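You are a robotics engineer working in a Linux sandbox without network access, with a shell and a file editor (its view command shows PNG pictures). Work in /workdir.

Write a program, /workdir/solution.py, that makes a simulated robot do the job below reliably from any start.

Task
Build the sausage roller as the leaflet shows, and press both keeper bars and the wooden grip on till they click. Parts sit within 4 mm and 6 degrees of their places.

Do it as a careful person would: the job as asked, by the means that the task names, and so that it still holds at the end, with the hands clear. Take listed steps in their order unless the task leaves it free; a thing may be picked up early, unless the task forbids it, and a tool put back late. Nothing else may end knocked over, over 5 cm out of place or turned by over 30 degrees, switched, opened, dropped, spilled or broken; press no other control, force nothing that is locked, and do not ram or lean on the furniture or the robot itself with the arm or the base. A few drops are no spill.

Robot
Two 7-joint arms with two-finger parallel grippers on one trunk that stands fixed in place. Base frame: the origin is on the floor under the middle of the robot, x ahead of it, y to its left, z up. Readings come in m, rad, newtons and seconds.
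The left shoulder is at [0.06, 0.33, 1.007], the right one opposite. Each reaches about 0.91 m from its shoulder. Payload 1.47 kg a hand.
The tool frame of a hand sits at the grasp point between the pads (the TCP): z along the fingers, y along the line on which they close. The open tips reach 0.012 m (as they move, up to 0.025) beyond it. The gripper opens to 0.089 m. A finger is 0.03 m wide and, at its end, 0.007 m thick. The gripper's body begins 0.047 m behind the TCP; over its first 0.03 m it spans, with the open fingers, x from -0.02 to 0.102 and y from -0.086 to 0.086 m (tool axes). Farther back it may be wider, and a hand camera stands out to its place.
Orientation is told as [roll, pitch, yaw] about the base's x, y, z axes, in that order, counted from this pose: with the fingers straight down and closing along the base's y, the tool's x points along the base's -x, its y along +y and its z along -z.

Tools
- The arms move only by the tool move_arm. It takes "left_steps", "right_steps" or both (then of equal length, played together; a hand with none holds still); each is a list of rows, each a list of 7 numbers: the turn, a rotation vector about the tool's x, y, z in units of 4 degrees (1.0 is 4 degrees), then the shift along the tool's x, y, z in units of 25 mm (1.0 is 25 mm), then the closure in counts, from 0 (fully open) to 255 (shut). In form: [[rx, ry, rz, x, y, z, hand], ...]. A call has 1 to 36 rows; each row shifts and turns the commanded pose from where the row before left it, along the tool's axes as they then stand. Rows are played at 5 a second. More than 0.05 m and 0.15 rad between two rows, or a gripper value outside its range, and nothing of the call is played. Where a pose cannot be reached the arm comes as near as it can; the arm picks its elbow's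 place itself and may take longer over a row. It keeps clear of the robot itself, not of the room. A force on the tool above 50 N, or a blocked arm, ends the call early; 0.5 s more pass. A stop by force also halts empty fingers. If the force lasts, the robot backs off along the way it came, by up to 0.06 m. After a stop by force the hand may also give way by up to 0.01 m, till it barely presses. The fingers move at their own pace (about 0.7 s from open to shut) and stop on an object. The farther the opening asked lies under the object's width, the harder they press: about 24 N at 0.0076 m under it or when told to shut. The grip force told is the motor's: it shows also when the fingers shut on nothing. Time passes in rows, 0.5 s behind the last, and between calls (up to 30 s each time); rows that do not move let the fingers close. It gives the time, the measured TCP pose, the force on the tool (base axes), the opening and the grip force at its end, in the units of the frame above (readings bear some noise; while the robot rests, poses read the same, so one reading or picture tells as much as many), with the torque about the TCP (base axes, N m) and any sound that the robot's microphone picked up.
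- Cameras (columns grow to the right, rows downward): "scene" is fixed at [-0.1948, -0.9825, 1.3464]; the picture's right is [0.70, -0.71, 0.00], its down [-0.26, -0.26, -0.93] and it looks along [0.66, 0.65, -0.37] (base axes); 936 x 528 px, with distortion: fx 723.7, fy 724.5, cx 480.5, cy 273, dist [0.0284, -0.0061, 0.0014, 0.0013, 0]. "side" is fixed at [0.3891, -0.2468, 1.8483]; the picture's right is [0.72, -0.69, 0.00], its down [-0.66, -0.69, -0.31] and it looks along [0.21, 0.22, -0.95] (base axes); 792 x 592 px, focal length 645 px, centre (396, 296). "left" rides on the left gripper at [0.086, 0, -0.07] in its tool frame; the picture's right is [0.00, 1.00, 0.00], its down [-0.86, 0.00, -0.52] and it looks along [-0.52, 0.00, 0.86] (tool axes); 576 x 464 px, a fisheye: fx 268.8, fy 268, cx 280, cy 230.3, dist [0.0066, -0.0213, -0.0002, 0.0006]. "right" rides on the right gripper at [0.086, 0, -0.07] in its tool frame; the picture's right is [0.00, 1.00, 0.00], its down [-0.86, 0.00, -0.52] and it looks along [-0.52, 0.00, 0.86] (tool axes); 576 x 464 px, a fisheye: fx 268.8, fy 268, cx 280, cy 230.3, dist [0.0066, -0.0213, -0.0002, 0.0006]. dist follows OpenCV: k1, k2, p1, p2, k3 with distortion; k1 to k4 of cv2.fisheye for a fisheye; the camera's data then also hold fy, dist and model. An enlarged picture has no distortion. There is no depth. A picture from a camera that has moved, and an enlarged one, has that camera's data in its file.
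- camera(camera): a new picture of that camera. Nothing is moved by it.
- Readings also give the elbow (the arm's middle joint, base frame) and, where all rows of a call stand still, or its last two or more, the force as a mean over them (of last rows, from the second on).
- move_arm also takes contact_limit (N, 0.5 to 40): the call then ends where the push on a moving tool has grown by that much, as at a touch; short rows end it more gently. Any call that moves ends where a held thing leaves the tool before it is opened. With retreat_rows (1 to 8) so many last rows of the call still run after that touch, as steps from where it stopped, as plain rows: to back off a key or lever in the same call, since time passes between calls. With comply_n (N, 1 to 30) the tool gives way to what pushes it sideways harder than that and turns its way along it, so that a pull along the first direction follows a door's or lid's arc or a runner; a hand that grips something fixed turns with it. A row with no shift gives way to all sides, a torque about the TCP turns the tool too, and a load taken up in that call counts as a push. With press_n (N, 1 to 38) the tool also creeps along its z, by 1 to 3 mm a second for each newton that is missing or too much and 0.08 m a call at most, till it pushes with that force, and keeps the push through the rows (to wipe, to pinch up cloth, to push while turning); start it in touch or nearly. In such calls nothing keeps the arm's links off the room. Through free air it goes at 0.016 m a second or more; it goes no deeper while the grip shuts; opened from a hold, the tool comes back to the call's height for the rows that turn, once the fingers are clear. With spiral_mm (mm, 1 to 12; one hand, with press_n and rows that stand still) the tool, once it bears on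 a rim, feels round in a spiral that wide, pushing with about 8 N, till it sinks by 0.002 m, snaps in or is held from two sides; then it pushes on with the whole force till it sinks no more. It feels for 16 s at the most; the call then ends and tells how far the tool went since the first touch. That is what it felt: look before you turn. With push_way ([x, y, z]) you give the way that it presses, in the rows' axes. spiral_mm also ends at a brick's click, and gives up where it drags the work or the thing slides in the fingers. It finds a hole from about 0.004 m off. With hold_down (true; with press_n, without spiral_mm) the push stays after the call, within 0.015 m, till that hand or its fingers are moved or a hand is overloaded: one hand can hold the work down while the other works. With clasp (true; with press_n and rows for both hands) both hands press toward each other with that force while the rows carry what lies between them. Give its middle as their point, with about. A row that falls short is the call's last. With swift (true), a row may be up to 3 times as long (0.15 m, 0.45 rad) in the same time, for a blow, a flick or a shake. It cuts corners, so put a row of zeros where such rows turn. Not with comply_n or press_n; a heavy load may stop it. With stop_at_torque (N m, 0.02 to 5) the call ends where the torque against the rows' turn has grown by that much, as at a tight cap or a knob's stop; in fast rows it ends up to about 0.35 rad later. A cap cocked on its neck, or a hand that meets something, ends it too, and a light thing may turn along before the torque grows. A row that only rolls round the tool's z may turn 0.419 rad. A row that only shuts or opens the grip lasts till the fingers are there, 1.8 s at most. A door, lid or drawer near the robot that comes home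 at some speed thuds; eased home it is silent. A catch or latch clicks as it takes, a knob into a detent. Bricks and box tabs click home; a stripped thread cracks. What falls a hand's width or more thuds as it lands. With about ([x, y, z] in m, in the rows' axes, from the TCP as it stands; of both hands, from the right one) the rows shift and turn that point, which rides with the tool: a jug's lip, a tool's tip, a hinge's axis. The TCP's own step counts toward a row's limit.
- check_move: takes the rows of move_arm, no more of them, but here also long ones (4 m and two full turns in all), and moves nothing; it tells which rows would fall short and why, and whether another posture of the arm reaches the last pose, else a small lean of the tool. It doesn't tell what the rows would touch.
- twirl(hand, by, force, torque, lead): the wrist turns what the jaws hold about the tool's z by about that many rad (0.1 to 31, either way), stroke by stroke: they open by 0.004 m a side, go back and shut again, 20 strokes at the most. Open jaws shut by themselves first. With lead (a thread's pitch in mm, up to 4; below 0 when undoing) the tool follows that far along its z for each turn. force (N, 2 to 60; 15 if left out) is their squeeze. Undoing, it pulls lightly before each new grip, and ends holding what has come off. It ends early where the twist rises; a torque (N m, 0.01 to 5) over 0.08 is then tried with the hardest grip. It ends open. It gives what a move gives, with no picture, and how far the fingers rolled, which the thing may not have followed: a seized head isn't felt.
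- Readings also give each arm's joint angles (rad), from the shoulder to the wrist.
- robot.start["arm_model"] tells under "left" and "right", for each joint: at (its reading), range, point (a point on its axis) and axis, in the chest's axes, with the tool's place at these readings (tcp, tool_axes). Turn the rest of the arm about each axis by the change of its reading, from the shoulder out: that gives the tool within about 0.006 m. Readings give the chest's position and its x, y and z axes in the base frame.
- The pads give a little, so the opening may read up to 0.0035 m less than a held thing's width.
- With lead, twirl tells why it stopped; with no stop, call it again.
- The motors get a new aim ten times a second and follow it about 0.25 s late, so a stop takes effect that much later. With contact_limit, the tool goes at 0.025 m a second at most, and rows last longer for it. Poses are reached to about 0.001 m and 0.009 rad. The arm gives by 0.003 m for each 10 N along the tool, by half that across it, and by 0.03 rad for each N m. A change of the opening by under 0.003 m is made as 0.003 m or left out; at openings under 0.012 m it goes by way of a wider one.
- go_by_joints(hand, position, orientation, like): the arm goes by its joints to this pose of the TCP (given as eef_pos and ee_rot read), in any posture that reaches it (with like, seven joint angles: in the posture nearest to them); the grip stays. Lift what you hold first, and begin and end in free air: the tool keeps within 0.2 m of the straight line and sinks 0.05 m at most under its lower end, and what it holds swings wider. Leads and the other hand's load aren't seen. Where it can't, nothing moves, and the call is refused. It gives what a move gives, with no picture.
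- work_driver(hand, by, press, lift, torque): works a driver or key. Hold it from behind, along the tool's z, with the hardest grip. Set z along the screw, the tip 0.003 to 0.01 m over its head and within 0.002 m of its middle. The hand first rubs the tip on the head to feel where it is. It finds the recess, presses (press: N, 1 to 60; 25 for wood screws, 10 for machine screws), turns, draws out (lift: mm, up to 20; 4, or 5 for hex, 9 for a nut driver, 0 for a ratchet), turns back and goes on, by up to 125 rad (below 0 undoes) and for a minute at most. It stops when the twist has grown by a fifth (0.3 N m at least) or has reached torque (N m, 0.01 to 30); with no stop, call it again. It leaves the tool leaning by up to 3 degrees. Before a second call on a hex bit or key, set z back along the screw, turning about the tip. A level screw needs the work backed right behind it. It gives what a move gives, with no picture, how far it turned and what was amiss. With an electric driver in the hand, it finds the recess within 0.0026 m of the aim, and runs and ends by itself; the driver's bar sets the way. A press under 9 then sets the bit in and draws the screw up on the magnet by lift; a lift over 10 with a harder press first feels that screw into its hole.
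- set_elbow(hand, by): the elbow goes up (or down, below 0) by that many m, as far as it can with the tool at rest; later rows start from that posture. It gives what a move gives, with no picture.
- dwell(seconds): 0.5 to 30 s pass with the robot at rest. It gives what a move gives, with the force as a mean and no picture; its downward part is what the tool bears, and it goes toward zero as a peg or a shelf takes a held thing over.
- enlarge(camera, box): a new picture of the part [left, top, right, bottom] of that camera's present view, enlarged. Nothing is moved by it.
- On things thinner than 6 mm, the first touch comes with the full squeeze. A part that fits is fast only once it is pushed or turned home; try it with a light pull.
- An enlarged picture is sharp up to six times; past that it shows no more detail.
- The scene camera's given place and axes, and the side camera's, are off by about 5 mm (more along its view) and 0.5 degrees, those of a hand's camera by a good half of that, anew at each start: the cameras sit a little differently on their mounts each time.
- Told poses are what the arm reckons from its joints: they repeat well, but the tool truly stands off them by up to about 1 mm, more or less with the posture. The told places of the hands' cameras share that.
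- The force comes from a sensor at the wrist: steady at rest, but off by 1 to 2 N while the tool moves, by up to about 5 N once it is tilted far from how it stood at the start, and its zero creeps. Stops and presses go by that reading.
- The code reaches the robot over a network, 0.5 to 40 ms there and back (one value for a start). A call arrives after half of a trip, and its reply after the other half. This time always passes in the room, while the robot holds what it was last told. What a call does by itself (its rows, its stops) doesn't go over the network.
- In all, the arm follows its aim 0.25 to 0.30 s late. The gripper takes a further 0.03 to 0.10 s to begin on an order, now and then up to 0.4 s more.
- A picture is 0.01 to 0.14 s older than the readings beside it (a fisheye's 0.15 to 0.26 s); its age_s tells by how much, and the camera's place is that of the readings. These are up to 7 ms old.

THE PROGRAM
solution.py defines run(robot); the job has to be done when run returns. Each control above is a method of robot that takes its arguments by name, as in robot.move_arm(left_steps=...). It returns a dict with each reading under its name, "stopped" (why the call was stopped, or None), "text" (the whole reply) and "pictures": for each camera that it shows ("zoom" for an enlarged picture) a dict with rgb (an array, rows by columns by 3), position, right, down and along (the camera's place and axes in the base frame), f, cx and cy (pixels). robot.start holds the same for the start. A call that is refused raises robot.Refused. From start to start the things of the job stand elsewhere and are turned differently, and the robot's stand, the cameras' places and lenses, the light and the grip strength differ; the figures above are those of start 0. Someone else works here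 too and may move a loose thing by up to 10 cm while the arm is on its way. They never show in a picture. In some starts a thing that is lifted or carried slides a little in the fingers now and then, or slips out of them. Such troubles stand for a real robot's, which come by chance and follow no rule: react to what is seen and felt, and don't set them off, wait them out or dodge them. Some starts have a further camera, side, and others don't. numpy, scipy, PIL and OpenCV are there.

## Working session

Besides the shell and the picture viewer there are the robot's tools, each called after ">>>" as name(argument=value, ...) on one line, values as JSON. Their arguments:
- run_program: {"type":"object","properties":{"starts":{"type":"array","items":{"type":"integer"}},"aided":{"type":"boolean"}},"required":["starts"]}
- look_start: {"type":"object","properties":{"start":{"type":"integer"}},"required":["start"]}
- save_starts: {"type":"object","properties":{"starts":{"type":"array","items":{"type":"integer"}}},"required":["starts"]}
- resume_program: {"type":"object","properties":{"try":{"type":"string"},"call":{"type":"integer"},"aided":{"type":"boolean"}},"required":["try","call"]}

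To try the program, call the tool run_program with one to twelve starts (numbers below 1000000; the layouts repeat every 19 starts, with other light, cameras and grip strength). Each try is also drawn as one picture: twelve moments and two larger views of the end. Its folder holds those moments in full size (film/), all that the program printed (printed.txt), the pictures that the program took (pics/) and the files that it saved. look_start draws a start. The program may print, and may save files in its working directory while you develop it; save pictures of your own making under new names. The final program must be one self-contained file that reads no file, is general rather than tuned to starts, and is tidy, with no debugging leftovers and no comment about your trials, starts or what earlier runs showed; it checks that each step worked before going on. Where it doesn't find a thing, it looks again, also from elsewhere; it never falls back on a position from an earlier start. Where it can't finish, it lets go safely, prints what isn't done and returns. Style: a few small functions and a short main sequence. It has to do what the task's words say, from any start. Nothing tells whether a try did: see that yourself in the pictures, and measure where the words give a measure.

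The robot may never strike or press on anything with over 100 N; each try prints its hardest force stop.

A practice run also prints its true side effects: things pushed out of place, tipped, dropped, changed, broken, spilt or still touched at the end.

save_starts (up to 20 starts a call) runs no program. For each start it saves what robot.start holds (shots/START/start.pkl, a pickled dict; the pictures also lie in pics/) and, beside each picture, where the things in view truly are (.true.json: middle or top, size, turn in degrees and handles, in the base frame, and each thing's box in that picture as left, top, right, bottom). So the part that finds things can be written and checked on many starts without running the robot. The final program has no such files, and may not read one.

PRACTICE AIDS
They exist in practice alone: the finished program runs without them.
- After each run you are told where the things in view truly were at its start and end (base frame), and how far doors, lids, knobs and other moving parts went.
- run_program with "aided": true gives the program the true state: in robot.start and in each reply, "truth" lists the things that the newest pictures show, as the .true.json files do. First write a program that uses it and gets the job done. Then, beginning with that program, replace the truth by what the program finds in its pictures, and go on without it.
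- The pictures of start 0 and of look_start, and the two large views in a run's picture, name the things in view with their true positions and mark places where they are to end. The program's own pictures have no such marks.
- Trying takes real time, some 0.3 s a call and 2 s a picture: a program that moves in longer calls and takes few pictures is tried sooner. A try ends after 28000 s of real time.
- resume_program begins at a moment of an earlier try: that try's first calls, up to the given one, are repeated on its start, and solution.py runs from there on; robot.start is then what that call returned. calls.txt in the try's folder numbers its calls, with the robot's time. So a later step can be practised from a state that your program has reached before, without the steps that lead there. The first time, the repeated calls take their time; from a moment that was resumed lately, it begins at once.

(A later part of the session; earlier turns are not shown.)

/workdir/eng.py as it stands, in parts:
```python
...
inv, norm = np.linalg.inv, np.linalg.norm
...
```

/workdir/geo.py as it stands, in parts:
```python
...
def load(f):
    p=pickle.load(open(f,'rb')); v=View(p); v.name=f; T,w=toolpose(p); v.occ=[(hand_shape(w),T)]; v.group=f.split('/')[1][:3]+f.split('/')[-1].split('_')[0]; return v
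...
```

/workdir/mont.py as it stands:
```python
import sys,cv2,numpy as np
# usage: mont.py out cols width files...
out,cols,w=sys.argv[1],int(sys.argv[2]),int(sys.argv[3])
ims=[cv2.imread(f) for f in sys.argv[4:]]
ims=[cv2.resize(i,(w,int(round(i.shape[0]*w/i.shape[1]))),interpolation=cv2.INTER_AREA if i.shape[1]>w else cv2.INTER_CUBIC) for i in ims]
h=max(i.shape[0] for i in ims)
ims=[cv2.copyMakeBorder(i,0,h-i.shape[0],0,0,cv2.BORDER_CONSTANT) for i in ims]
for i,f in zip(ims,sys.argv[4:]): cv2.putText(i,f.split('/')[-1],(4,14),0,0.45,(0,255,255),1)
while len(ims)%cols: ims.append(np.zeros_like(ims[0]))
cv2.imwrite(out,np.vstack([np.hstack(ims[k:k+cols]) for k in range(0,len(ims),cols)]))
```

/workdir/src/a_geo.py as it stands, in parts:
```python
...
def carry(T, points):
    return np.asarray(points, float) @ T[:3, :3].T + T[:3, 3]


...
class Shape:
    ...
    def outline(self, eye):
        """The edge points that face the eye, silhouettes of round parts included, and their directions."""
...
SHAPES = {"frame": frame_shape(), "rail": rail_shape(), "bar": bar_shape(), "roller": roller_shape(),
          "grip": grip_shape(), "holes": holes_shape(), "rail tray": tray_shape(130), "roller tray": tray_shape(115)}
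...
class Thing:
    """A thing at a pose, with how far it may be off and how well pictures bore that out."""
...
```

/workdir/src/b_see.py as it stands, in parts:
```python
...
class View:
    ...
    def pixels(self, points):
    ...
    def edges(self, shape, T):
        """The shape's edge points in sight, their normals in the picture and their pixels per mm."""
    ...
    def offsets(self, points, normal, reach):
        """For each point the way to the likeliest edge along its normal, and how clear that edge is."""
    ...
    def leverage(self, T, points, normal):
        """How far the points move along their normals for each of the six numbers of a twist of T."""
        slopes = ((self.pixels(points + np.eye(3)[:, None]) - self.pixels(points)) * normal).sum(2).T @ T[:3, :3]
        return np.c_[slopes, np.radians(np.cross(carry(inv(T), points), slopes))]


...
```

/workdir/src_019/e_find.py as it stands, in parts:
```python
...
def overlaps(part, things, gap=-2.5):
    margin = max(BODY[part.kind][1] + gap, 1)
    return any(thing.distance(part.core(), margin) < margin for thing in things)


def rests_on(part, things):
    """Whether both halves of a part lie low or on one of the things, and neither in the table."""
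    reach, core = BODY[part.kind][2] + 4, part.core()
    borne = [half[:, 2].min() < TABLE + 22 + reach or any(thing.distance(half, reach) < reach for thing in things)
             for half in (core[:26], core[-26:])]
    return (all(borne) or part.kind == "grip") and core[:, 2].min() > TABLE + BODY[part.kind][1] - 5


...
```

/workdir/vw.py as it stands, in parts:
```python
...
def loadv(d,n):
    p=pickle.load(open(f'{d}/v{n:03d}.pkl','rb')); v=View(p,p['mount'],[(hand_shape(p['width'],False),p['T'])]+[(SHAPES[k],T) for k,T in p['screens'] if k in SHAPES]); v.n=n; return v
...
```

```bash
cd /workdir && cat devtail.py dev_drop.py && cat ed.py dv.py sm.py tt.py vw.py && ls runs
```

```text
# ---- development only
import pickle, time, traceback, os
np.set_printoptions(suppress=True, linewidth=200, precision=2)
_log = None; _n = [0]; _bench = [None]
def note(*a):
    global _log
    if _log is None: _log = open('log.txt', 'w')
    print(*a, file=_log, flush=True)
def _p(T): return '(%.1f,%.1f,%.1f|%.1f,%.1f,%.1f)' % (*T[:3, 3], *Rotation.from_matrix(T[:3, :3]).as_euler('xyz', degrees=True))
def _t(T): return '(%.1f,%.1f,%.1f|%.1f,%.1f,%.1f)' % (*T[:3, 3], *angles_of(T))
class _Robot:
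    def __init__(s, r): s.r, s.start, s.Refused, s.last = r, r.start, r.Refused, r.start
    def __getattr__(s, name):
        def call(**kw):
            _n[0] += 1
            rep = s.last = getattr(s.r, name)(**kw)
            if name not in ('camera', 'enlarge', 'check_move'):
                side = 'left' if 'left_steps' in kw or kw.get('hand') == 'left' else 'right'
                T = pose(1000 * np.array(rep[side + '_eef_pos']), pointing(*np.degrees(rep[side + '_ee_rot'])))
                extra = {k: v for k, v in rep.items() if not k.startswith(('left', 'right', 'chest', 'stopped')) and k not in ('t', 'text', 'pictures', 'truth', 'stopped')}
                lines = [l for l in rep['text'].split('\n') if l.strip() and not l.startswith(('left', 'right', 'chest', 't:', 'stopped'))]
                note('  #%d t%.0f %s n%d %s w%.1f F%s' % (_n[0], rep['t'], side[0], len(kw.get(side + '_steps', [])), _t(T), 1000 * rep[side + '_grip_width'], np.round(rep[side + '_force'], 1)), 'q' + ','.join('%d' % q for q in np.degrees(rep[side + '_joint angles'])),
                     ' '.join(k[:5] + str(v) for k, v in kw.items() if 'steps' not in k), (rep['stopped'] or '').replace("the force on the tool changed by as much as was asked; the commanded pose now lies on the row's line, as far along as the tool got", 'TOUCH'), extra or '', ' | '.join(lines)[:300])
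            return rep
        return call
View.n = 0
_look = Arm.look
def _look2(self, screens=(), around=None, size=None):
    v = _look(self, screens, around, size); v.n = _n[0]
    pickle.dump(dict(v.data, T=self.T, width=self.width, mount=self.mount, screens=[(t.kind, t.T) for t in screens], truth=self.robot.last.get('truth')), open('v%03d.pkl' % _n[0], 'wb'))
    return v
Arm.look = _look2
_fit = fit; _quiet = [0]; _fits = []
def fit(views, kind, T, *a, **k):
    r = _fit(views, kind, T, *a, **k)
    if not _quiet[0]:
        note('    fit', [v.n for v in views], kind, _p(r.T), 'moved', untwist(inv(T) @ r.T), '%.2f' % r.score)
        _fits.append(([v.n for v in views], kind, T, r.T)); pickle.dump(_fits, open('fits.pkl', 'wb'))
    return r
_refit = refit
def refit(views, kind, T, *a, **k):
    _quiet[0] += 1; r = _refit(views, kind, T, *a, **k); _quiet[0] -= 1
    if not _quiet[0]:
        note('    refit', [v.n for v in views], kind, _p(r.T), 'moved', untwist(inv(T) @ r.T), '%.2f' % r.score)
        _fits.append(([v.n for v in views], kind, T, r.T)); pickle.dump(_fits, open('fits.pkl', 'wb'))
    return r
_detect = detect
def detect(bench, view, *a, **k):
    _quiet[0] += 1; r = _detect(bench, view, *a, **k); _quiet[0] -= 1
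    note('    detect', view.n, *a, ' '.join('(%.0f,%.0f,%.0f|%.0f)%.2f' % (*t.T[:3, 3], bearing(t.T[:3, 0]), t.score) for t in r[:7]))
    return r
_astray = astray
def astray(*a):
    r = _astray(*a); note('    astray %.1f %.1f' % r); return r
_ease = ease
def ease(*a, **k):
    r = _ease(*a, **k); note('    short %.1f' % r); return r
_init = Trouble.__init__
def _tr(self, *a): note('TROUBLE', *a); _init(self, *a)
Trouble.__init__ = _tr
def _wrap(name):
    f = globals()[name]
    def g(*a, **k):
        note(name.upper(), *[x for x in a if isinstance(x, (str, int, float))], *[x.kind + _p(x.T) for x in a if isinstance(x, Thing)], '#%d' % _n[0])
        if a and isinstance(a[0], Bench):
            b = a[0]
            pickle.dump(dict(frame=b.frame and b.frame.T, trays=[(t.kind, t.T) for t in b.trays], loose=[(t.kind, t.T, t.doubt, t.score) for t in b.loose], filled=b.filled, mounts=[m.mount for m in b.arms], arms=[(m.kind, m.held, m.origin, m.closure) for m in b.arms], truth=b.arms[0].robot.last.get('truth')), open('state%03d.pkl' % _n[0], 'wb'))
        r = f(*a, **k)
        if name == 'survey': note('LOOSE', b.filled, *['%s%s%.2f%s' % (x.kind, _p(x.T), x.score, 'P' * (x.doubt == PERCHED)) for x in b.loose])
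        return r
    globals()[name] = g
for _name in ('install', 'pick', 'align', 'let_go', 'calibrate', 'scan', 'set_down', 'hand_over', 'slide', 'shift', 'is_seated', 'press_home', 'withdraw', 'survey'):
    _wrap(_name)
_run = run
def run(robot):
    t = time.process_time()
    try: _run(_Robot(robot))
    except Exception as e:
        note(traceback.format_exc()); print('EXC', repr(e))
    print('calls', _n[0], 'cpu %.0f' % (time.process_time() - t))


# ---- injected drops
DROP = {"rail": 0.5, "roller": 0.3, "bar": 0.5, "grip": 0.3}
_rng = [None]; _drops = {}
_carry_to = carry_to
def carry_to(bench, arm, target):
    if _rng[0] is None: _rng[0] = np.random.default_rng(int(abs(arm.robot.start['pictures']['left']['rgb'].sum())) + 1)
    rng = _rng[0]
    if rng.random() > DROP[arm.kind] or _drops.get(arm.kind, 0) >= 2: return _carry_to(bench, arm, target)
    _drops[arm.kind] = _drops.get(arm.kind, 0) + 1
    travel, play = arm.travel, arm.play
    def play2(poses, rest=0, **o):
        arm.play = play
        k = int(len(poses) * rng.uniform(0.1, 1) ** 0.8); k = max(min(k, len(poses) - 2, 32), 1)
        ps = [arm.aim, *poses[:k + 3]]
        steps = [untwist(inv(a) @ b) for a, b in zip(ps, ps[1:])]
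        rows = [[*(s[3:] / 4).tolist(), *(s[:3] / 25).tolist(), arm.closure if i < k else max(0, (89.9 - arm.width - 7) / 0.352)] for i, s in enumerate(steps)]
        arm.note(arm.robot.move_arm(**{arm.side + '_steps': rows})); arm.aim = arm.T
        play([], rest=2)
        raise Trouble('INJECTED DROP of a ' + arm.kind)
    def travel2(*a, **k):
        arm.travel = travel; arm.play = play2
        return travel(*a, **k)
    arm.travel = travel2
    _carry_to(bench, arm, target)
def sub(f,a,b,new):
    f='/workdir/'+f; s=open(f).read(); i=s.index(a); j=s.index(b,i+1) if b else len(s); open(f,'w').write(s[:i]+new+s[j:])
def rep(f,a,b):
    f='/workdir/'+f; s=open(f).read(); assert s.count(a)==1,(s.count(a),a); open(f,'w').write(s.replace(a,b))
import pickle,glob,json,time,sys
exec(''.join(open(f).read() for f in sorted(glob.glob('/workdir/src/*.py'))))
np.set_printoptions(suppress=True,linewidth=170,precision=2)
def mkview(p,mount=np.eye(4)): return View(p,mount,[(hand_shape(p['width'],False),p['T'])])
def show(t): return '%s(%.1f,%.1f,%.1f|%.1f) %.2f'%(t.kind,*t.T[:3,3],bearing(t.T[:3,0]),t.score)
def draw(v,things,out=None,s=1):
    im=cv2.resize(v.data['rgb'][:,:,::-1],None,fx=s,fy=s,interpolation=cv2.INTER_CUBIC)
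    for n,t in enumerate(things):
        for u in v.pixels(v.edges(t.shape,t.T)[0]): cv2.circle(im,(int((u[0]+.5)*s*16-8),int((u[1]+.5)*s*16-8)),18,[(0,255,0),(0,0,255),(255,128,0)][n%3],-1,cv2.LINE_AA,4)
    if out: cv2.imwrite(out,im)
    return im
def truth(s):
    th={}
    for f in glob.glob(f'/workdir/shots/{s%19}/pics/*.true.json'):
        for t in json.load(open(f))['things']: th[(t['name'],tuple(t['centre']))]=t
    return list(th.values())
def as_things(th):
    out=[]
    for t in th:
        n,c,y=t['name'],np.array(t['centre'])*1000,t['yaw']
        if 'frame' in n: out.append(Thing('frame',pose([*c[:2],740],turn(y*Z))@pose(-25.5*X)))
        elif 'tray' in n: out.append(Thing('rail tray' if 'rail' in n else 'roller tray',pose([*c[:2],740],turn((y+90)*Z))))
        elif 'rail' in n: out.append(Thing('rail',pose(c,turn(y*Z))))
        elif 'keeper' in n: out.append(Thing('bar',pose(c,turn((y+90)*Z))))
        elif 'steel' in n: out.append(Thing('roller',pose(c,turn(y*Z))))
        elif 'grip' in n: out.append(Thing('grip',pose(c,turn((y-90)*Z)@turn((t['tilt']-90)*Y))))
    return out
class Fake:
    def __init__(s,n): s.start=pickle.load(open(f'/workdir/shots/{n}/start.pkl','rb'))
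# sm.py RUN_startK [from_call] [to_call]: summary of troubles, surveys, picks with truth
import sys,re,pickle,os
d='runs/'+sys.argv[1]; a=int(sys.argv[2]) if len(sys.argv)>2 else 0; b=int(sys.argv[3]) if len(sys.argv)>3 else 1e9; n=0; out=[]; prev=None
K={'rail':'side rail','roller':'steel','bar':'keeper','grip':'wooden'}
def tr(n,kind,p):
    for m in range(n,n+6):
        f=f'{d}/v{m:03d}.pkl'
        if os.path.exists(f):
            t=[t for t in pickle.load(open(f,'rb'))['truth'] or [] if K.get(kind,'frame') in t['name']]
            if t:
                t=min(t,key=lambda t:sum((1000*c-q)**2 for c,q in zip(t['centre'],p))); return 'T(%d,%d,%d|y%d t%d)'%(*[round(1000*c) for c in t['centre']],t['yaw'],t['tilt'])
    return ''
trouble=True
for l in open(d+'/log.txt'):
    m=re.search(r'#(\d+)',l)
    if m: n=int(m[1])
    if not a<=n<=b: continue
    l=re.sub(r'(\d)\.\d(?=[,|)])',r'\1',l.rstrip()).replace('-0,','0,')
    if l.startswith('TROUBLE'): print('#%d'%n,l[8:110]); trouble=True
    elif l.startswith('LOOSE'):
        w=l.split('] '); parts=w[1].split() if len(w)>1 else []
        odd=[p for p in parts if p.endswith('P') or float(p[-4:])<0.6]; print('  #%d LOOSE'%n,w[0].count(',')+(len(w[0])>8),len(parts),*odd)
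    elif l.startswith('PICK') and trouble:
        m=re.match(r'PICK (\w+)\(([^|]*)',l); print('  ',l[:60],tr(n,m[1],[float(x) for x in m[2].split(',')]))
    elif l.startswith(('HAND_OVER','SET_DOWN','SLIDE','SHIFT')): print('  ',l[:50])
    elif l.startswith('ALIGN'): trouble=False
    elif l.startswith('Traceback'): print('EXC')
# tt.py RUN_startK word n n n: truth of things at these views
import sys,pickle
for n in sys.argv[3:]:
    t=pickle.load(open(f'runs/{sys.argv[1]}/v{int(n):03d}.pkl','rb'))['truth'] or []
    print(n,*['%s(%s|y%s t%s)'%(x['name'].split()[1],','.join('%.1f'%(1000*c) for c in x['centre']),x['yaw'],x['tilt']) for x in t if any(w in x['name'] for w in sys.argv[2].split(','))])
# usage: vw.py run_dir cols width n n n ... : pictures with all fits that used them
from dv import *
import subprocess
def loadv(d,n):
    p=pickle.load(open(f'{d}/v{n:03d}.pkl','rb')); v=View(p,p['mount'],[(hand_shape(p['width'],False),p['T'])]+[(SHAPES[k],T) for k,T in p['screens'] if k in SHAPES]); v.n=n; return v
if __name__=='__main__':
    import os; os.system('rm -f tmp/m.png')
    fs=[]; d=None
    for a in sys.argv[3:]:
        if '_' in a: d='runs/'+a; fits=pickle.load(open(d+'/fits.pkl','rb')); continue
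        raw=a.endswith('r'); n=int(a.rstrip('r')); v=loadv(d,n); th=[Thing(k,T) for ns,k,T0,T in fits if n in ns and not raw][-3:]
        if len(th)>1: v.screens=v.screens[:1]
        f=f'tmp/{d[-7:]}_{a}.png'; draw(v,th,f,1 if v.image.shape[0]>500 else 1.25); fs.append(f)
    subprocess.run(['python','mont.py','tmp/m.png',sys.argv[1],sys.argv[2],*fs],check=True); print('ok')
002_start5
003_start5
004_start5
005_start5
006_start5
007_start5
008_start0
008_start1
008_start10
008_start15
008_start16
008_start9
009_start10
009_start16
009_start3
009_start5
010_start16
010_start3
010_start5
011_start16
011_start2
011_start3
011_start7
012_start14
012_start3
012_start4
012_start9
013_start0
013_start1
013_start10
013_start15
013_start3
013_start8
014_start8
015_start8
016_start8
017_start0
017_start1
017_start10
017_start15
017_start17
017_start2
017_start3
017_start4
017_start6
017_start7
017_start8
017_start9
018_start10
018_start3
019_start1
019_start10
019_start15
020_start10
020_start22
020_start25
020_start27
020_start28
020_start30
020_start31
020_start32
```

View /workdir/start0/pics/000_scene.png

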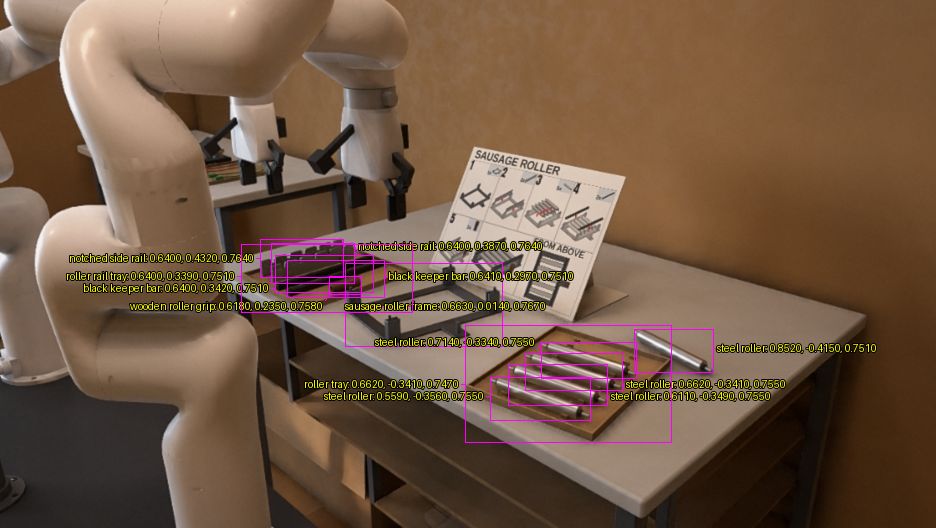

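View /workdir/start0/pics/000_side.png

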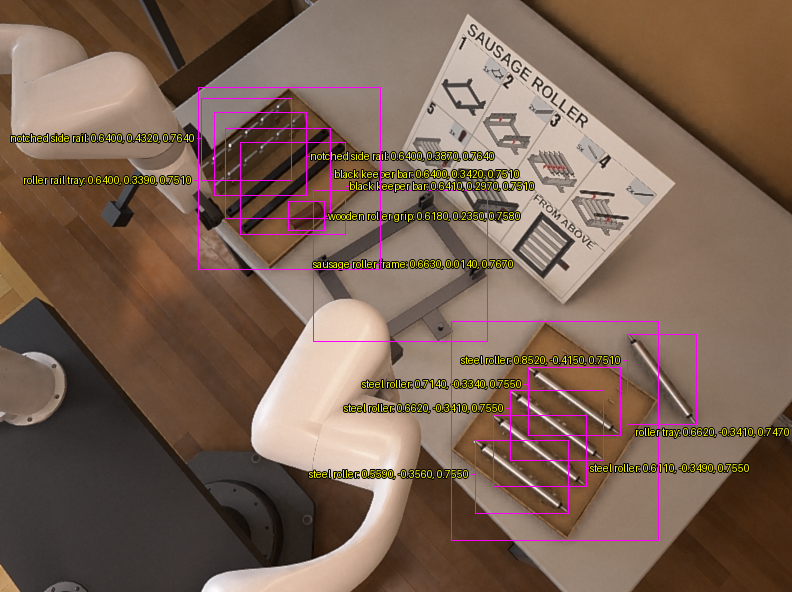

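```bash
cd /workdir && for f in t21.py t22.py t23.py t24.py t25.py t26.py; do echo "## $f"; cat $f; done; nproc
```

```text
## t21.py
# roller seat review scores vs truth
from vw import *
import os,re
R={0:[],1:[]}
for d in sorted(glob.glob('runs/020*')+glob.glob('runs/018*')):
    fits=pickle.load(open(d+'/fits.pkl','rb')); last={}
    for ns,k,T0,T in fits:
        if k=='frame' and ns==[0]: F=T
        if k=='roller' and len(ns)==1 and norm(T0[:3,3]-T[:3,3])<3 and abs(T0[2,3]-775)<0.01: last[ns[0]]=F
    for n,F in last.items():
        v=loadv(d,n); th=as_things(v.data['truth'] or []); F=level(F)
        rails=[t for t in th if t.kind=='rail' and min(norm(t.T[:3,3]-(F@S)[:3,3]) for k,S in SEATS[:2])<5]
        if len(rails)<2: continue
        v.screens+=[(SHAPES['rail'],F@S) for k,S in SEATS[:2]]
        row=[]
        for k,S in SEATS[2:7]:
            dist=min([norm(t.T[:3,3]-(F@S)[:3,3]) for t in th if t.kind=='roller']+[99]); 
            s=fit([v],'roller',F@S,6*[0.5]).score
            row.append('%.2f%s'%(s,'*' if dist<4 else '?' if dist<25 else ' ')); 
            if dist<4 or dist>25: R[int(dist<4)].append(s)
        print(d[5:],n,*row)
for k in R: print(k,np.percentile(R[k],[0,5,25,50,75,95,100]))
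## t22.py
# dataset of verified candidates: per-point features at the fitted pose, labels from truth
from vw import *
import os
K={'rail':'side rail','roller':'steel','bar':'keeper','grip':'wooden'}
D=[]
for d in sorted(glob.glob('runs/020*')+glob.glob('runs/018*')):
    fits=pickle.load(open(d+'/fits.pkl','rb'))
    for a,b in zip(fits,fits[1:]):
        if not(a[0]==b[0] and a[1]==b[1] in K and len(a[0])==1 and a[0][0] and np.allclose(a[3],b[2])): continue
        kind,n=a[1],a[0][0]; tr=pickle.load(open(f'{d}/v{n:03d}.pkl','rb'))['truth'] or []
        tp=[np.array(t['centre'])*1000 for t in tr if K[kind] in t['name']]
        v=loadv(d,n); eye=v.T[:3,3]
        def off(T):
            if not tp: return 99,99
            p=min(tp,key=lambda p:norm(v.pixels(p)-v.pixels(T[:3,3]))); ray=(p-eye)/norm(p-eye); e=T[:3,3]-p
            return norm(e-ray*(e@ray)),norm(e)
        D.append(dict(d=d,n=n,kind=kind,T0=a[2],T1=a[3],T2=b[3],off1=off(a[3]),off2=off(b[3])))
pickle.dump(D,open('tmp/cands.pkl','wb'))
for k in K: print(k,sum(x['kind']==k and x['off2'][0]<5 for x in D),sum(x['kind']==k and x['off2'][0]>12 for x in D))
## t23.py
from vw import *
D=pickle.load(open('tmp/cands.pkl','rb')); rng=np.random.default_rng(0); out=[]
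for x in D:
    lab=1 if x['off2'][0]<5 else 0 if x['off2'][0]>12 else None
    if lab is None: continue
    v=loadv(x['d'],x['n']); T=x['T2']; sh=SHAPES[x['kind']]
    P,N,S=v.edges(sh,T)
    if len(P)<10: continue
    off,clear=v.offsets(P,N,np.maximum(0.7*S,2))
    uv=v.pixels(P)+off[:,None]*N; Tn=N[:,::-1]*[1,-1]
    def grad(D_):
        k=np.arange(-2,3)[None,:,None]*Tn[:,None]
        a,b=v.sample(uv[:,None]+k+0.75*D_[:,None]),v.sample(uv[:,None]+k-0.75*D_[:,None]); return ((a-b)/(a+b)*2)
    gn,gt=(grad(N)**2).sum((1,2)),(grad(Tn)**2).sum((1,2))
    ax=v.pixels(P+T[:3,0])-v.pixels(P); ax/=norm(ax,axis=1,keepdims=True)
    cross=abs((ax*N).sum(1))>0.5
    out.append(dict(x,lab=lab,clear=clear,gn=gn,gt=gt,cross=cross,way=off/np.maximum(0.7*S,2),along=carry(inv(T),P)[:,0]))
pickle.dump(out,open('tmp/feat.pkl','wb'))
## t24.py
import pickle,numpy as np
F=pickle.load(open('tmp/feat.pkl','rb'))
def m(a): return a.mean() if len(a) else 0
def ori(x): return x['clear']*np.clip(1-3*x['gt']/(x['gn']+x['gt']),0,1)
V={'plain':lambda x:m(x['clear']),'ori':lambda x:m(ori(x)),'cross':lambda x:m(x['clear'][x['cross']]),'oricross':lambda x:m(ori(x)[x['cross']]),
 'geo':lambda x:np.sqrt(m(ori(x)[x['cross']])*m(ori(x)[~x['cross']])),'geo0':lambda x:np.sqrt(m(x['clear'][x['cross']])*m(x['clear'][~x['cross']])),
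 'geo3':lambda x:(m(ori(x)[x['cross']&(x['along']>0)])*m(ori(x)[x['cross']&(x['along']<0)])*m(ori(x)[~x['cross']]))**(1/3)}
for k in ('rail','roller','bar','grip'):
    print(k)
    for n,f in V.items():
        t=np.array([f(x) for x in F if x['kind']==k and x['lab']]); u=np.array([f(x) for x in F if x['kind']==k and not x['lab']]+[0])
        print('  %9s'%n,'true',np.percentile(t,[0,3,10,50]).round(2),'false',np.percentile(u,[50,90,97,100]).round(2),'auc %.3f'%(t[:,None]>u).mean())
## t25.py
from vw import *
F=pickle.load(open('tmp/feat.pkl','rb')); kind,lab=sys.argv[1],int(sys.argv[2])
def m(a): return a.mean() if len(a) else 0
g=lambda x:np.sqrt(m(x['clear'][x['cross']])*m(x['clear'][~x['cross']]))
L=sorted([x for x in F if x['kind']==kind and x['lab']==lab],key=lambda x:g(x)*(1 if lab else -1)); tiles=[]; seen=[]
for x in L:
    if any(d==x['d'] and norm(p-x['T2'][:2,3])<25 for d,p in seen): continue
    seen.append((x['d'],x['T2'][:2,3])); v=loadv(x['d'],x['n']); im=cv2.resize(draw(v,[Thing(kind,x['T2'])]),(300,300),interpolation=cv2.INTER_AREA)
    cv2.putText(im,'%s %d %.2f z%d'%(x['d'][6:].replace('start',''),x['n'],g(x),x['T2'][2,3]),(2,14),0,0.5,(0,255,255)); tiles.append(im)
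    if len(tiles)==int(sys.argv[3]): break
cv2.imwrite(sys.argv[4],np.vstack([np.hstack(tiles[i:i+5]) for i in range(0,len(tiles),5)]))
## t26.py
import re,glob,pickle,numpy as np
K={'rail':'side rail','roller':'steel','bar':'keeper','grip':'wooden'}; R={}
for d in sorted(glob.glob('runs/020*')+glob.glob('runs/019*')):
    L=[re.match(r'\s+refit \[([\d, ]+)\] (\w+) \(([^|]*)\|([^)]*)\).* ([\d.]+)$',l) for l in open(d+'/log.txt')]
    for a,b in zip(L,L[1:]):
        if not(a and b and a[1]==b[1] and a[2]==b[2] in K): continue
        ns=[int(x) for x in a[1].split(',')]; p,q=(np.array(m[3].split(','),float) for m in (a,b)); ang=np.array(a[4].split(','),float)
        if a[2]!='grip' and (abs(ang[1])>0.45 or abs((ang[0]+45)%90-45)>0.45) or p[2]>790: continue
        tp=[np.array(t['centre'])*1000 for t in pickle.load(open(f'{d}/v{ns[0]:03d}.pkl','rb'))['truth'] or [] if K[a[2]] in t['name']]
        if not tp: continue
        t=min(tp,key=lambda t:np.linalg.norm(t-p))
        if np.linalg.norm((t-p)[:2])>12 or max(float(a[5]),float(b[5]))<0.55: continue
        R.setdefault((a[2],len(ns),'flat' if abs(t[2]-p[2])<1.9 else 'perched'),[]).append((float(b[5])-float(a[5]),float(a[5])))
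for k in sorted(R): r=np.array(R[k]); print(k,len(r),'gain',np.percentile(r[:,0],[0,10,50,90,97,100]).round(2),'flat score',np.percentile(r[:,1],[0,10,50,100]).round(2))
2
```

```bash
cd /workdir && export OMP_NUM_THREADS=1 && python t24.py && python t26.py && python t21.py | tail -25
```

```text
rail
      plain true [0.61 0.65 0.68 0.83] false [0.59 0.67 0.73 0.97] auc 0.965
        ori true [0.42 0.44 0.45 0.62] false [0.54 0.61 0.67 0.93] auc 0.750
      cross true [0.44 0.5  0.61 0.78] false [0.18 0.4  0.56 0.99] auc 0.988
   oricross true [0.15 0.3  0.32 0.42] false [0.06 0.18 0.22 0.99] auc 0.982
        geo true [0.31 0.42 0.43 0.56] false [0.2  0.35 0.4  0.92] auc 0.985
       geo0 true [0.59 0.62 0.67 0.83] false [0.37 0.55 0.63 0.97] auc 0.989
       geo3 true [0.2  0.38 0.39 0.51] false [0.07 0.26 0.31 0.89] auc 0.989
roller
      plain true [0.43 0.53 0.65 0.74] false [0.43 0.56 0.63 0.88] auc 0.983
        ori true [0.09 0.29 0.36 0.5 ] false [0.22 0.34 0.4  0.6 ] auc 0.967
      cross true [0.   0.54 0.68 0.79] false [0.38 0.56 0.65 0.8 ] auc 0.983
   oricross true [0.   0.22 0.34 0.5 ] false [0.06 0.21 0.34 0.6 ] auc 0.981
        geo true [0.   0.26 0.34 0.5 ] false [0.12 0.25 0.35 0.56] auc 0.982
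       geo0 true [0.   0.52 0.65 0.74] false [0.41 0.55 0.61 0.78] auc 0.981
       geo3 true [0.   0.09 0.31 0.51] false [0.04 0.19 0.28 0.43] auc 0.966
bar
      plain true [0.74 0.76 0.87 0.94] false [0.67 0.85 0.91 0.99] auc 0.959
        ori true [0.64 0.69 0.79 0.89] false [0.6  0.76 0.83 0.99] auc 0.960
      cross true [0.74 0.79 0.85 0.97] false [0.73 0.97 0.99 1.  ] auc 0.845
   oricross true [0.19 0.46 0.52 0.81] false [0.55 0.88 0.93 0.99] auc 0.726
        geo true [0.41 0.63 0.7  0.85] false [0.55 0.74 0.79 0.87] auc 0.928
       geo0 true [0.77 0.82 0.86 0.95] false [0.69 0.83 0.9  0.99] auc 0.972
       geo3 true [0.   0.48 0.55 0.83] false [0.15 0.74 0.79 0.87] auc 0.880
grip
      plain true [0.8  0.82 0.83 0.87] false [0. 0. 0. 0.] auc 1.000
        ori true [0.7  0.74 0.76 0.8 ] false [0. 0. 0. 0.] auc 1.000
      cross true [0.61 0.62 0.68 0.82] false [0. 0. 0. 0.] auc 1.000
   oricross true [0.48 0.51 0.54 0.74] false [0. 0. 0. 0.] auc 1.000
        geo true [0.67 0.69 0.71 0.79] false [0. 0. 0. 0.] auc 1.000
       geo0 true [0.77 0.78 0.8  0.86] false [0. 0. 0. 0.] auc 1.000
       geo3 true [0.   0.34 0.65 0.78] false [0. 0. 0. 0.] auc 0.965
('bar', 1, 'flat') 135 gain [-0.01  0.    0.04  0.11  0.2   0.31] flat score [0.54 0.7  0.88 0.93]
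('bar', 1, 'perched') 3 gain [0.02 0.03 0.06 0.08 0.09 0.09] flat score [0.57 0.62 0.83 0.85]
('bar', 3, 'flat') 14 gain [-0.06 -0.02  0.    0.02  0.04  0.04] flat score [0.83 0.85 0.87 0.92]
('bar', 3, 'perched') 1 gain [0.02 0.02 0.02 0.02 0.02 0.02] flat score [0.84 0.84 0.84 0.84]
('grip', 1, 'flat') 72 gain [-0.01  0.02  0.05  0.11  0.14  0.15] flat score [0.63 0.71 0.76 0.85]
('grip', 1, 'perched') 1 gain [0.22 0.22 0.22 0.22 0.22 0.22] flat score [0.33 0.33 0.33 0.33]
('grip', 2, 'flat') 7 gain [-0.01 -0.    0.03  0.03  0.04  0.04] flat score [0.73 0.75 0.8  0.87]
('rail', 1, 'flat') 49 gain [-0.01  0.    0.01  0.04  0.05  0.05] flat score [0.66 0.68 0.84 0.88]
('rail', 1, 'perched') 8 gain [0.05 0.08 0.12 0.14 0.16 0.17] flat score [0.55 0.55 0.7  0.83]
('rail', 3, 'flat') 24 gain [0.   0.   0.01 0.02 0.03 0.05] flat score [0.79 0.83 0.86 0.89]
('rail', 3, 'perched') 1 gain [0.03 0.03 0.03 0.03 0.03 0.03] flat score [0.75 0.75 0.75 0.75]
('roller', 1, 'flat') 244 gain [-0.07 -0.01  0.02  0.05  0.07  0.13] flat score [0.5  0.64 0.7  0.84]
('roller', 1, 'perched') 19 gain [-0.14 -0.03  0.04  0.15  0.24  0.27] flat score [0.42 0.49 0.56 0.77]
('roller', 3, 'flat') 52 gain [-0.02  0.    0.02  0.05  0.06  0.08] flat score [0.59 0.63 0.68 0.82]
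018_start3 285 0.32  0.37  0.38  0.39  0.62*
018_start3 365 0.35  0.38  0.34  0.67* 0.63*
020_start10 868 0.71* 0.41? 0.44? 0.42  0.43 
020_start10 1031 0.68* 0.68* 0.72* 0.71* 0.71*
020_start22 287 0.34? 0.50  0.42? 0.42  0.58*
020_start27 168 0.75* 0.37  0.40  0.42  0.44 
020_start27 233 0.74* 0.72* 0.42  0.36  0.44 
020_start27 336 0.75* 0.74* 0.42  0.35  0.40 
020_start27 486 0.73* 0.70* 0.69* 0.35  0.40 
020_start27 596 0.66* 0.61* 0.64* 0.48* 0.47*
020_start28 204 0.36  0.31  0.60* 0.61* 0.64*
020_start28 236 0.38  0.32  0.62* 0.63* 0.62*
020_start28 436 0.44  0.32  0.61* 0.64* 0.63*
020_start30 231 0.41  0.35  0.37  0.64* 0.72*
020_start30 315 0.45  0.38  0.37  0.68* 0.73*
020_start30 430 0.42  0.45? 0.59* 0.67* 0.73*
020_start30 549 0.43  0.44? 0.59* 0.63* 0.71*
020_start30 731 0.38  0.42? 0.57* 0.64* 0.71*
020_start30 814 0.40  0.41? 0.61* 0.63* 0.77*
020_start30 992 0.37  0.39? 0.56* 0.65* 0.74*
020_start30 1096 0.58* 0.61* 0.57* 0.65* 0.70*
020_start30 1168 0.61* 0.59* 0.51* 0.66* 0.69*
020_start30 1270 0.58* 0.60* 0.55* 0.63* 0.71*
0 [0.31 0.32 0.36 0.39 0.42 0.44 0.5 ]
1 [0.47 0.57 0.63 0.67 0.71 0.74 0.77]
```

```bash
cd /workdir && export OMP_NUM_THREADS=1 && python t25.py bar 0 15 tmp/m.png
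```

```text
(no output)
```

View /workdir/tmp/m.png

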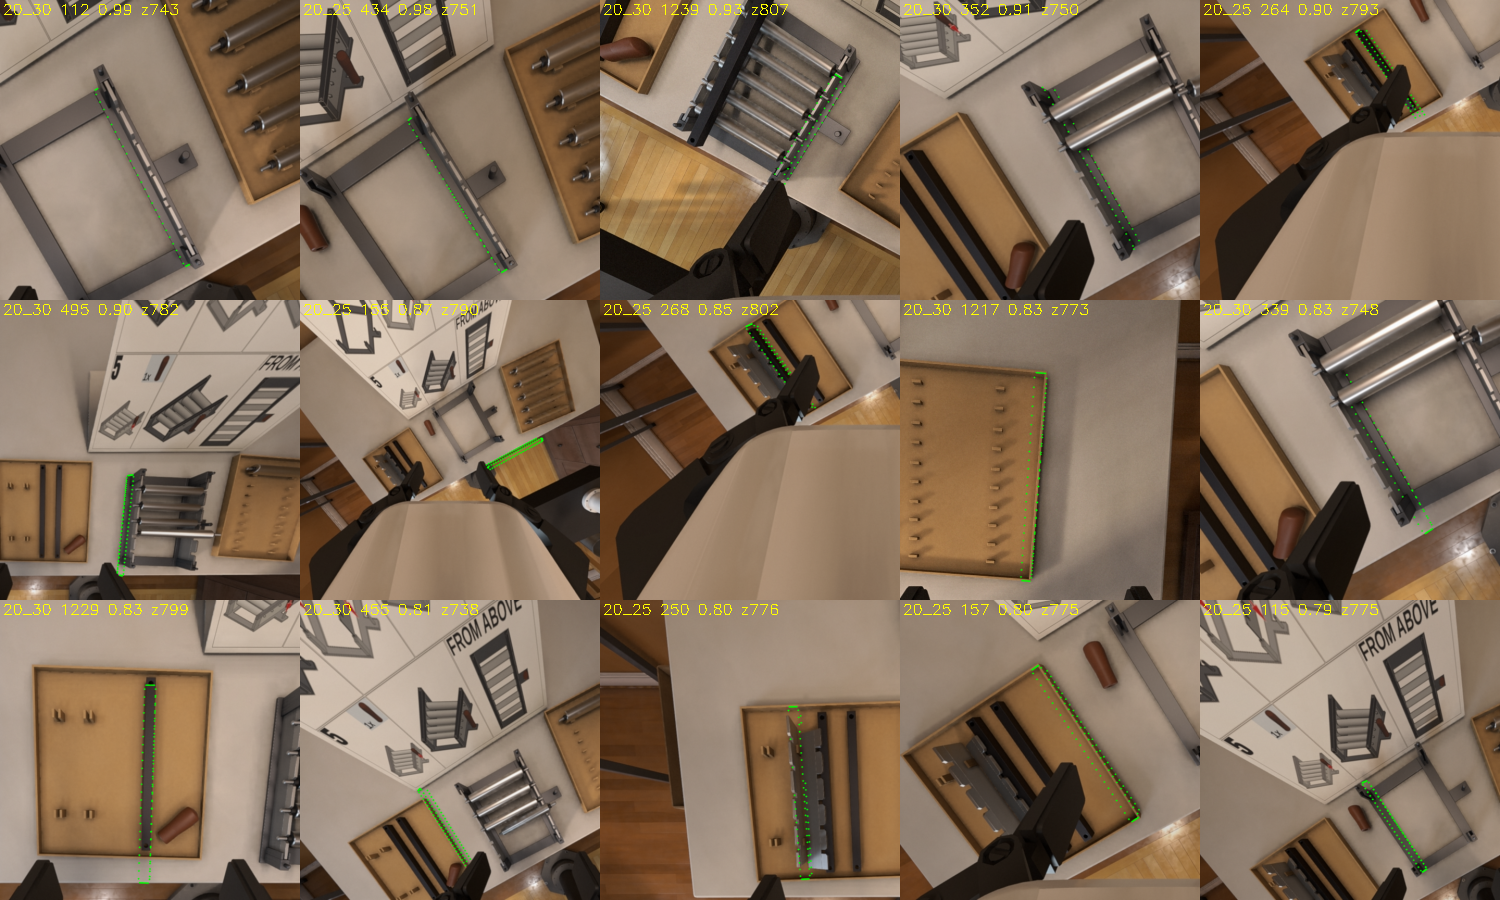

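```bash
cd /workdir && export OMP_NUM_THREADS=1 && cat > t29.py <<'EOF'
from vw import *
import os,re
D=pickle.load(open('tmp/cands.pkl','rb')); out=[]
def feats(view, part, known):
    points, normal, scale = view.edges(part.shape, part.T)
    if len(points)<5: return None
    total=len(part.shape.outline(carry(inv(part.T), view.T[:3,3]))[0])
    clear = view.offsets(points, normal, np.maximum(0.7 * scale, 2))[1]
    taken=np.zeros(len(points),bool)
    for thing in known:
        others, ways, _ = view.edges(thing.shape, thing.T)
        gap = (view.pixels(points)[:, None] - view.pixels(others))/scale[:,None,None]
        taken |= ((abs(normal @ ways.T) > 0.98) & (abs((gap * ways).sum(2)) < 1.5) & (norm(gap, axis=2) < 8)).any(1)
    across=abs(view.leverage(part.T,points,normal)[:,0])>0.5*scale
    return dict(clear=clear,taken=taken,across=across,total=total)
for x in D:
    lab=1 if x['off2'][0]<5 and x['off2'][1]<12 else 0 if x['off2'][0]>12 else None
    if lab is None: continue
    v=loadv(x['d'],x['n']); st=max(f for f in glob.glob(x['d']+'/state*.pkl') if int(re.findall(r'\d+',f)[-1])<=x['n'] and len(f)==len(x['d'])+13+(x['n']>=1000 and 0)) 
    fs=sorted((int(re.findall(r'\d+',f)[-1]),f) for f in glob.glob(x['d']+'/state*.pkl')); s=pickle.load(open([f for n,f in fs if n<=x['n']][-1],'rb'))
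    known=[Thing(k,T) for k,T in v.data['screens'] if k in SHAPES]; trays=[Thing(k,T) for k,T in s['trays']]
    p=Thing(x['kind'],x['T2'])
    if overlaps(p,known) or not rests_on(p,known+trays): 
        out.append(dict(x,lab=lab,rej=1)); continue
    f=feats(v,p,known+trays)
    if f: out.append(dict(x,lab=lab,rej=0,**f))
pickle.dump(out,open('tmp/feat2.pkl','wb'))
EOF
python t29.py && cat > t30.py <<'EOF'
import pickle,numpy as np
F=pickle.load(open('tmp/feat2.pkl','rb'))
def m(a): return a.mean() if len(a) else 0
def geo(x,c): return np.sqrt(m(c[x['across']])*m(c[~x['across']]))
def hid(x): return min(1,len(x['clear'])/x['total']+0.45)
def tk(x,v): return np.where(x['taken'],np.minimum(x['clear'],v),x['clear'])
V={'plain':lambda x:m(x['clear']),'geo':lambda x:geo(x,x['clear']),'geohid':lambda x:geo(x,x['clear'])*hid(x),'geohidtk.4':lambda x:geo(x,tk(x,.4))*hid(x),'geohidtk.2':lambda x:geo(x,tk(x,.2))*hid(x),'tk.3hid':lambda x:m(tk(x,.3))*hid(x)}
for k in ('rail','roller','bar','grip'):
    G=[x for x in F if x['kind']==k]; print(k,'true',sum(x['lab'] for x in G),'rejected true',sum(x['lab'] and x['rej'] for x in G),'false left',sum(not x['lab'] and not x['rej'] for x in G))
    for n,f in V.items():
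        t=np.array([f(x) for x in G if x['lab'] and not x['rej']]); u=np.array([f(x) for x in G if not x['lab'] and not x['rej']]+[0])
        print('  %10s'%n,'true',np.percentile(t,[0,3,10,50]).round(2),'false',np.percentile(u,[50,90,97,100]).round(2),'auc %.3f'%(t[:,None]>u).mean())
EOF
python t30.py
```

```text
rail true 82 rejected true 2 false left 369
       plain true [0.61 0.66 0.68 0.83] false [0.59 0.66 0.71 0.97] auc 0.973
         geo true [0.59 0.61 0.67 0.83] false [0.35 0.51 0.6  0.97] auc 0.991
      geohid true [0.59 0.61 0.67 0.83] false [0.35 0.5  0.57 0.89] auc 0.994
  geohidtk.4 true [0.54 0.6  0.67 0.83] false [0.32 0.49 0.56 0.89] auc 0.994
  geohidtk.2 true [0.47 0.6  0.66 0.83] false [0.32 0.49 0.56 0.89] auc 0.993
     tk.3hid true [0.53 0.63 0.68 0.83] false [0.57 0.64 0.7  0.8 ] auc 0.974
roller true 294 rejected true 13 false left 313
       plain true [0.52 0.64 0.69 0.75] false [0.4  0.51 0.56 0.88] auc 0.996
         geo true [0.53 0.65 0.69 0.75] false [0.38 0.49 0.55 0.76] auc 0.998
      geohid true [0.53 0.65 0.69 0.75] false [0.38 0.49 0.54 0.6 ] auc 1.000
  geohidtk.4 true [0.53 0.65 0.69 0.75] false [0.37 0.48 0.54 0.6 ] auc 1.000
  geohidtk.2 true [0.53 0.65 0.69 0.75] false [0.36 0.48 0.54 0.6 ] auc 1.000
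     tk.3hid true [0.52 0.63 0.68 0.75] false [0.39 0.49 0.55 0.64] auc 1.000
bar true 143 rejected true 34 false left 88
       plain true [0.76 0.86 0.91 0.95] false [0.66 0.81 0.86 0.89] auc 0.996
         geo true [0.82 0.84 0.91 0.96] false [0.68 0.82 0.84 0.86] auc 0.998
      geohid true [0.82 0.84 0.91 0.96] false [0.66 0.8  0.84 0.86] auc 0.998
  geohidtk.4 true [0.7  0.82 0.9  0.96] false [0.55 0.78 0.82 0.85] auc 0.996
  geohidtk.2 true [0.64 0.82 0.9  0.96] false [0.53 0.78 0.81 0.85] auc 0.993
     tk.3hid true [0.76 0.81 0.91 0.95] false [0.61 0.75 0.85 0.87] auc 0.996
grip true 86 rejected true 0 false left 0
       plain true [0.8  0.82 0.83 0.87] false [0. 0. 0. 0.] auc 1.000
         geo true [0.77 0.78 0.8  0.86] false [0. 0. 0. 0.] auc 1.000
      geohid true [0.77 0.78 0.79 0.85] false [0. 0. 0. 0.] auc 1.000
  geohidtk.4 true [0.77 0.78 0.79 0.84] false [0. 0. 0. 0.] auc 1.000
  geohidtk.2 true [0.77 0.78 0.79 0.84] false [0. 0. 0. 0.] auc 1.000
     tk.3hid true [0.79 0.8  0.82 0.85] false [0. 0. 0. 0.] auc 1.000
```

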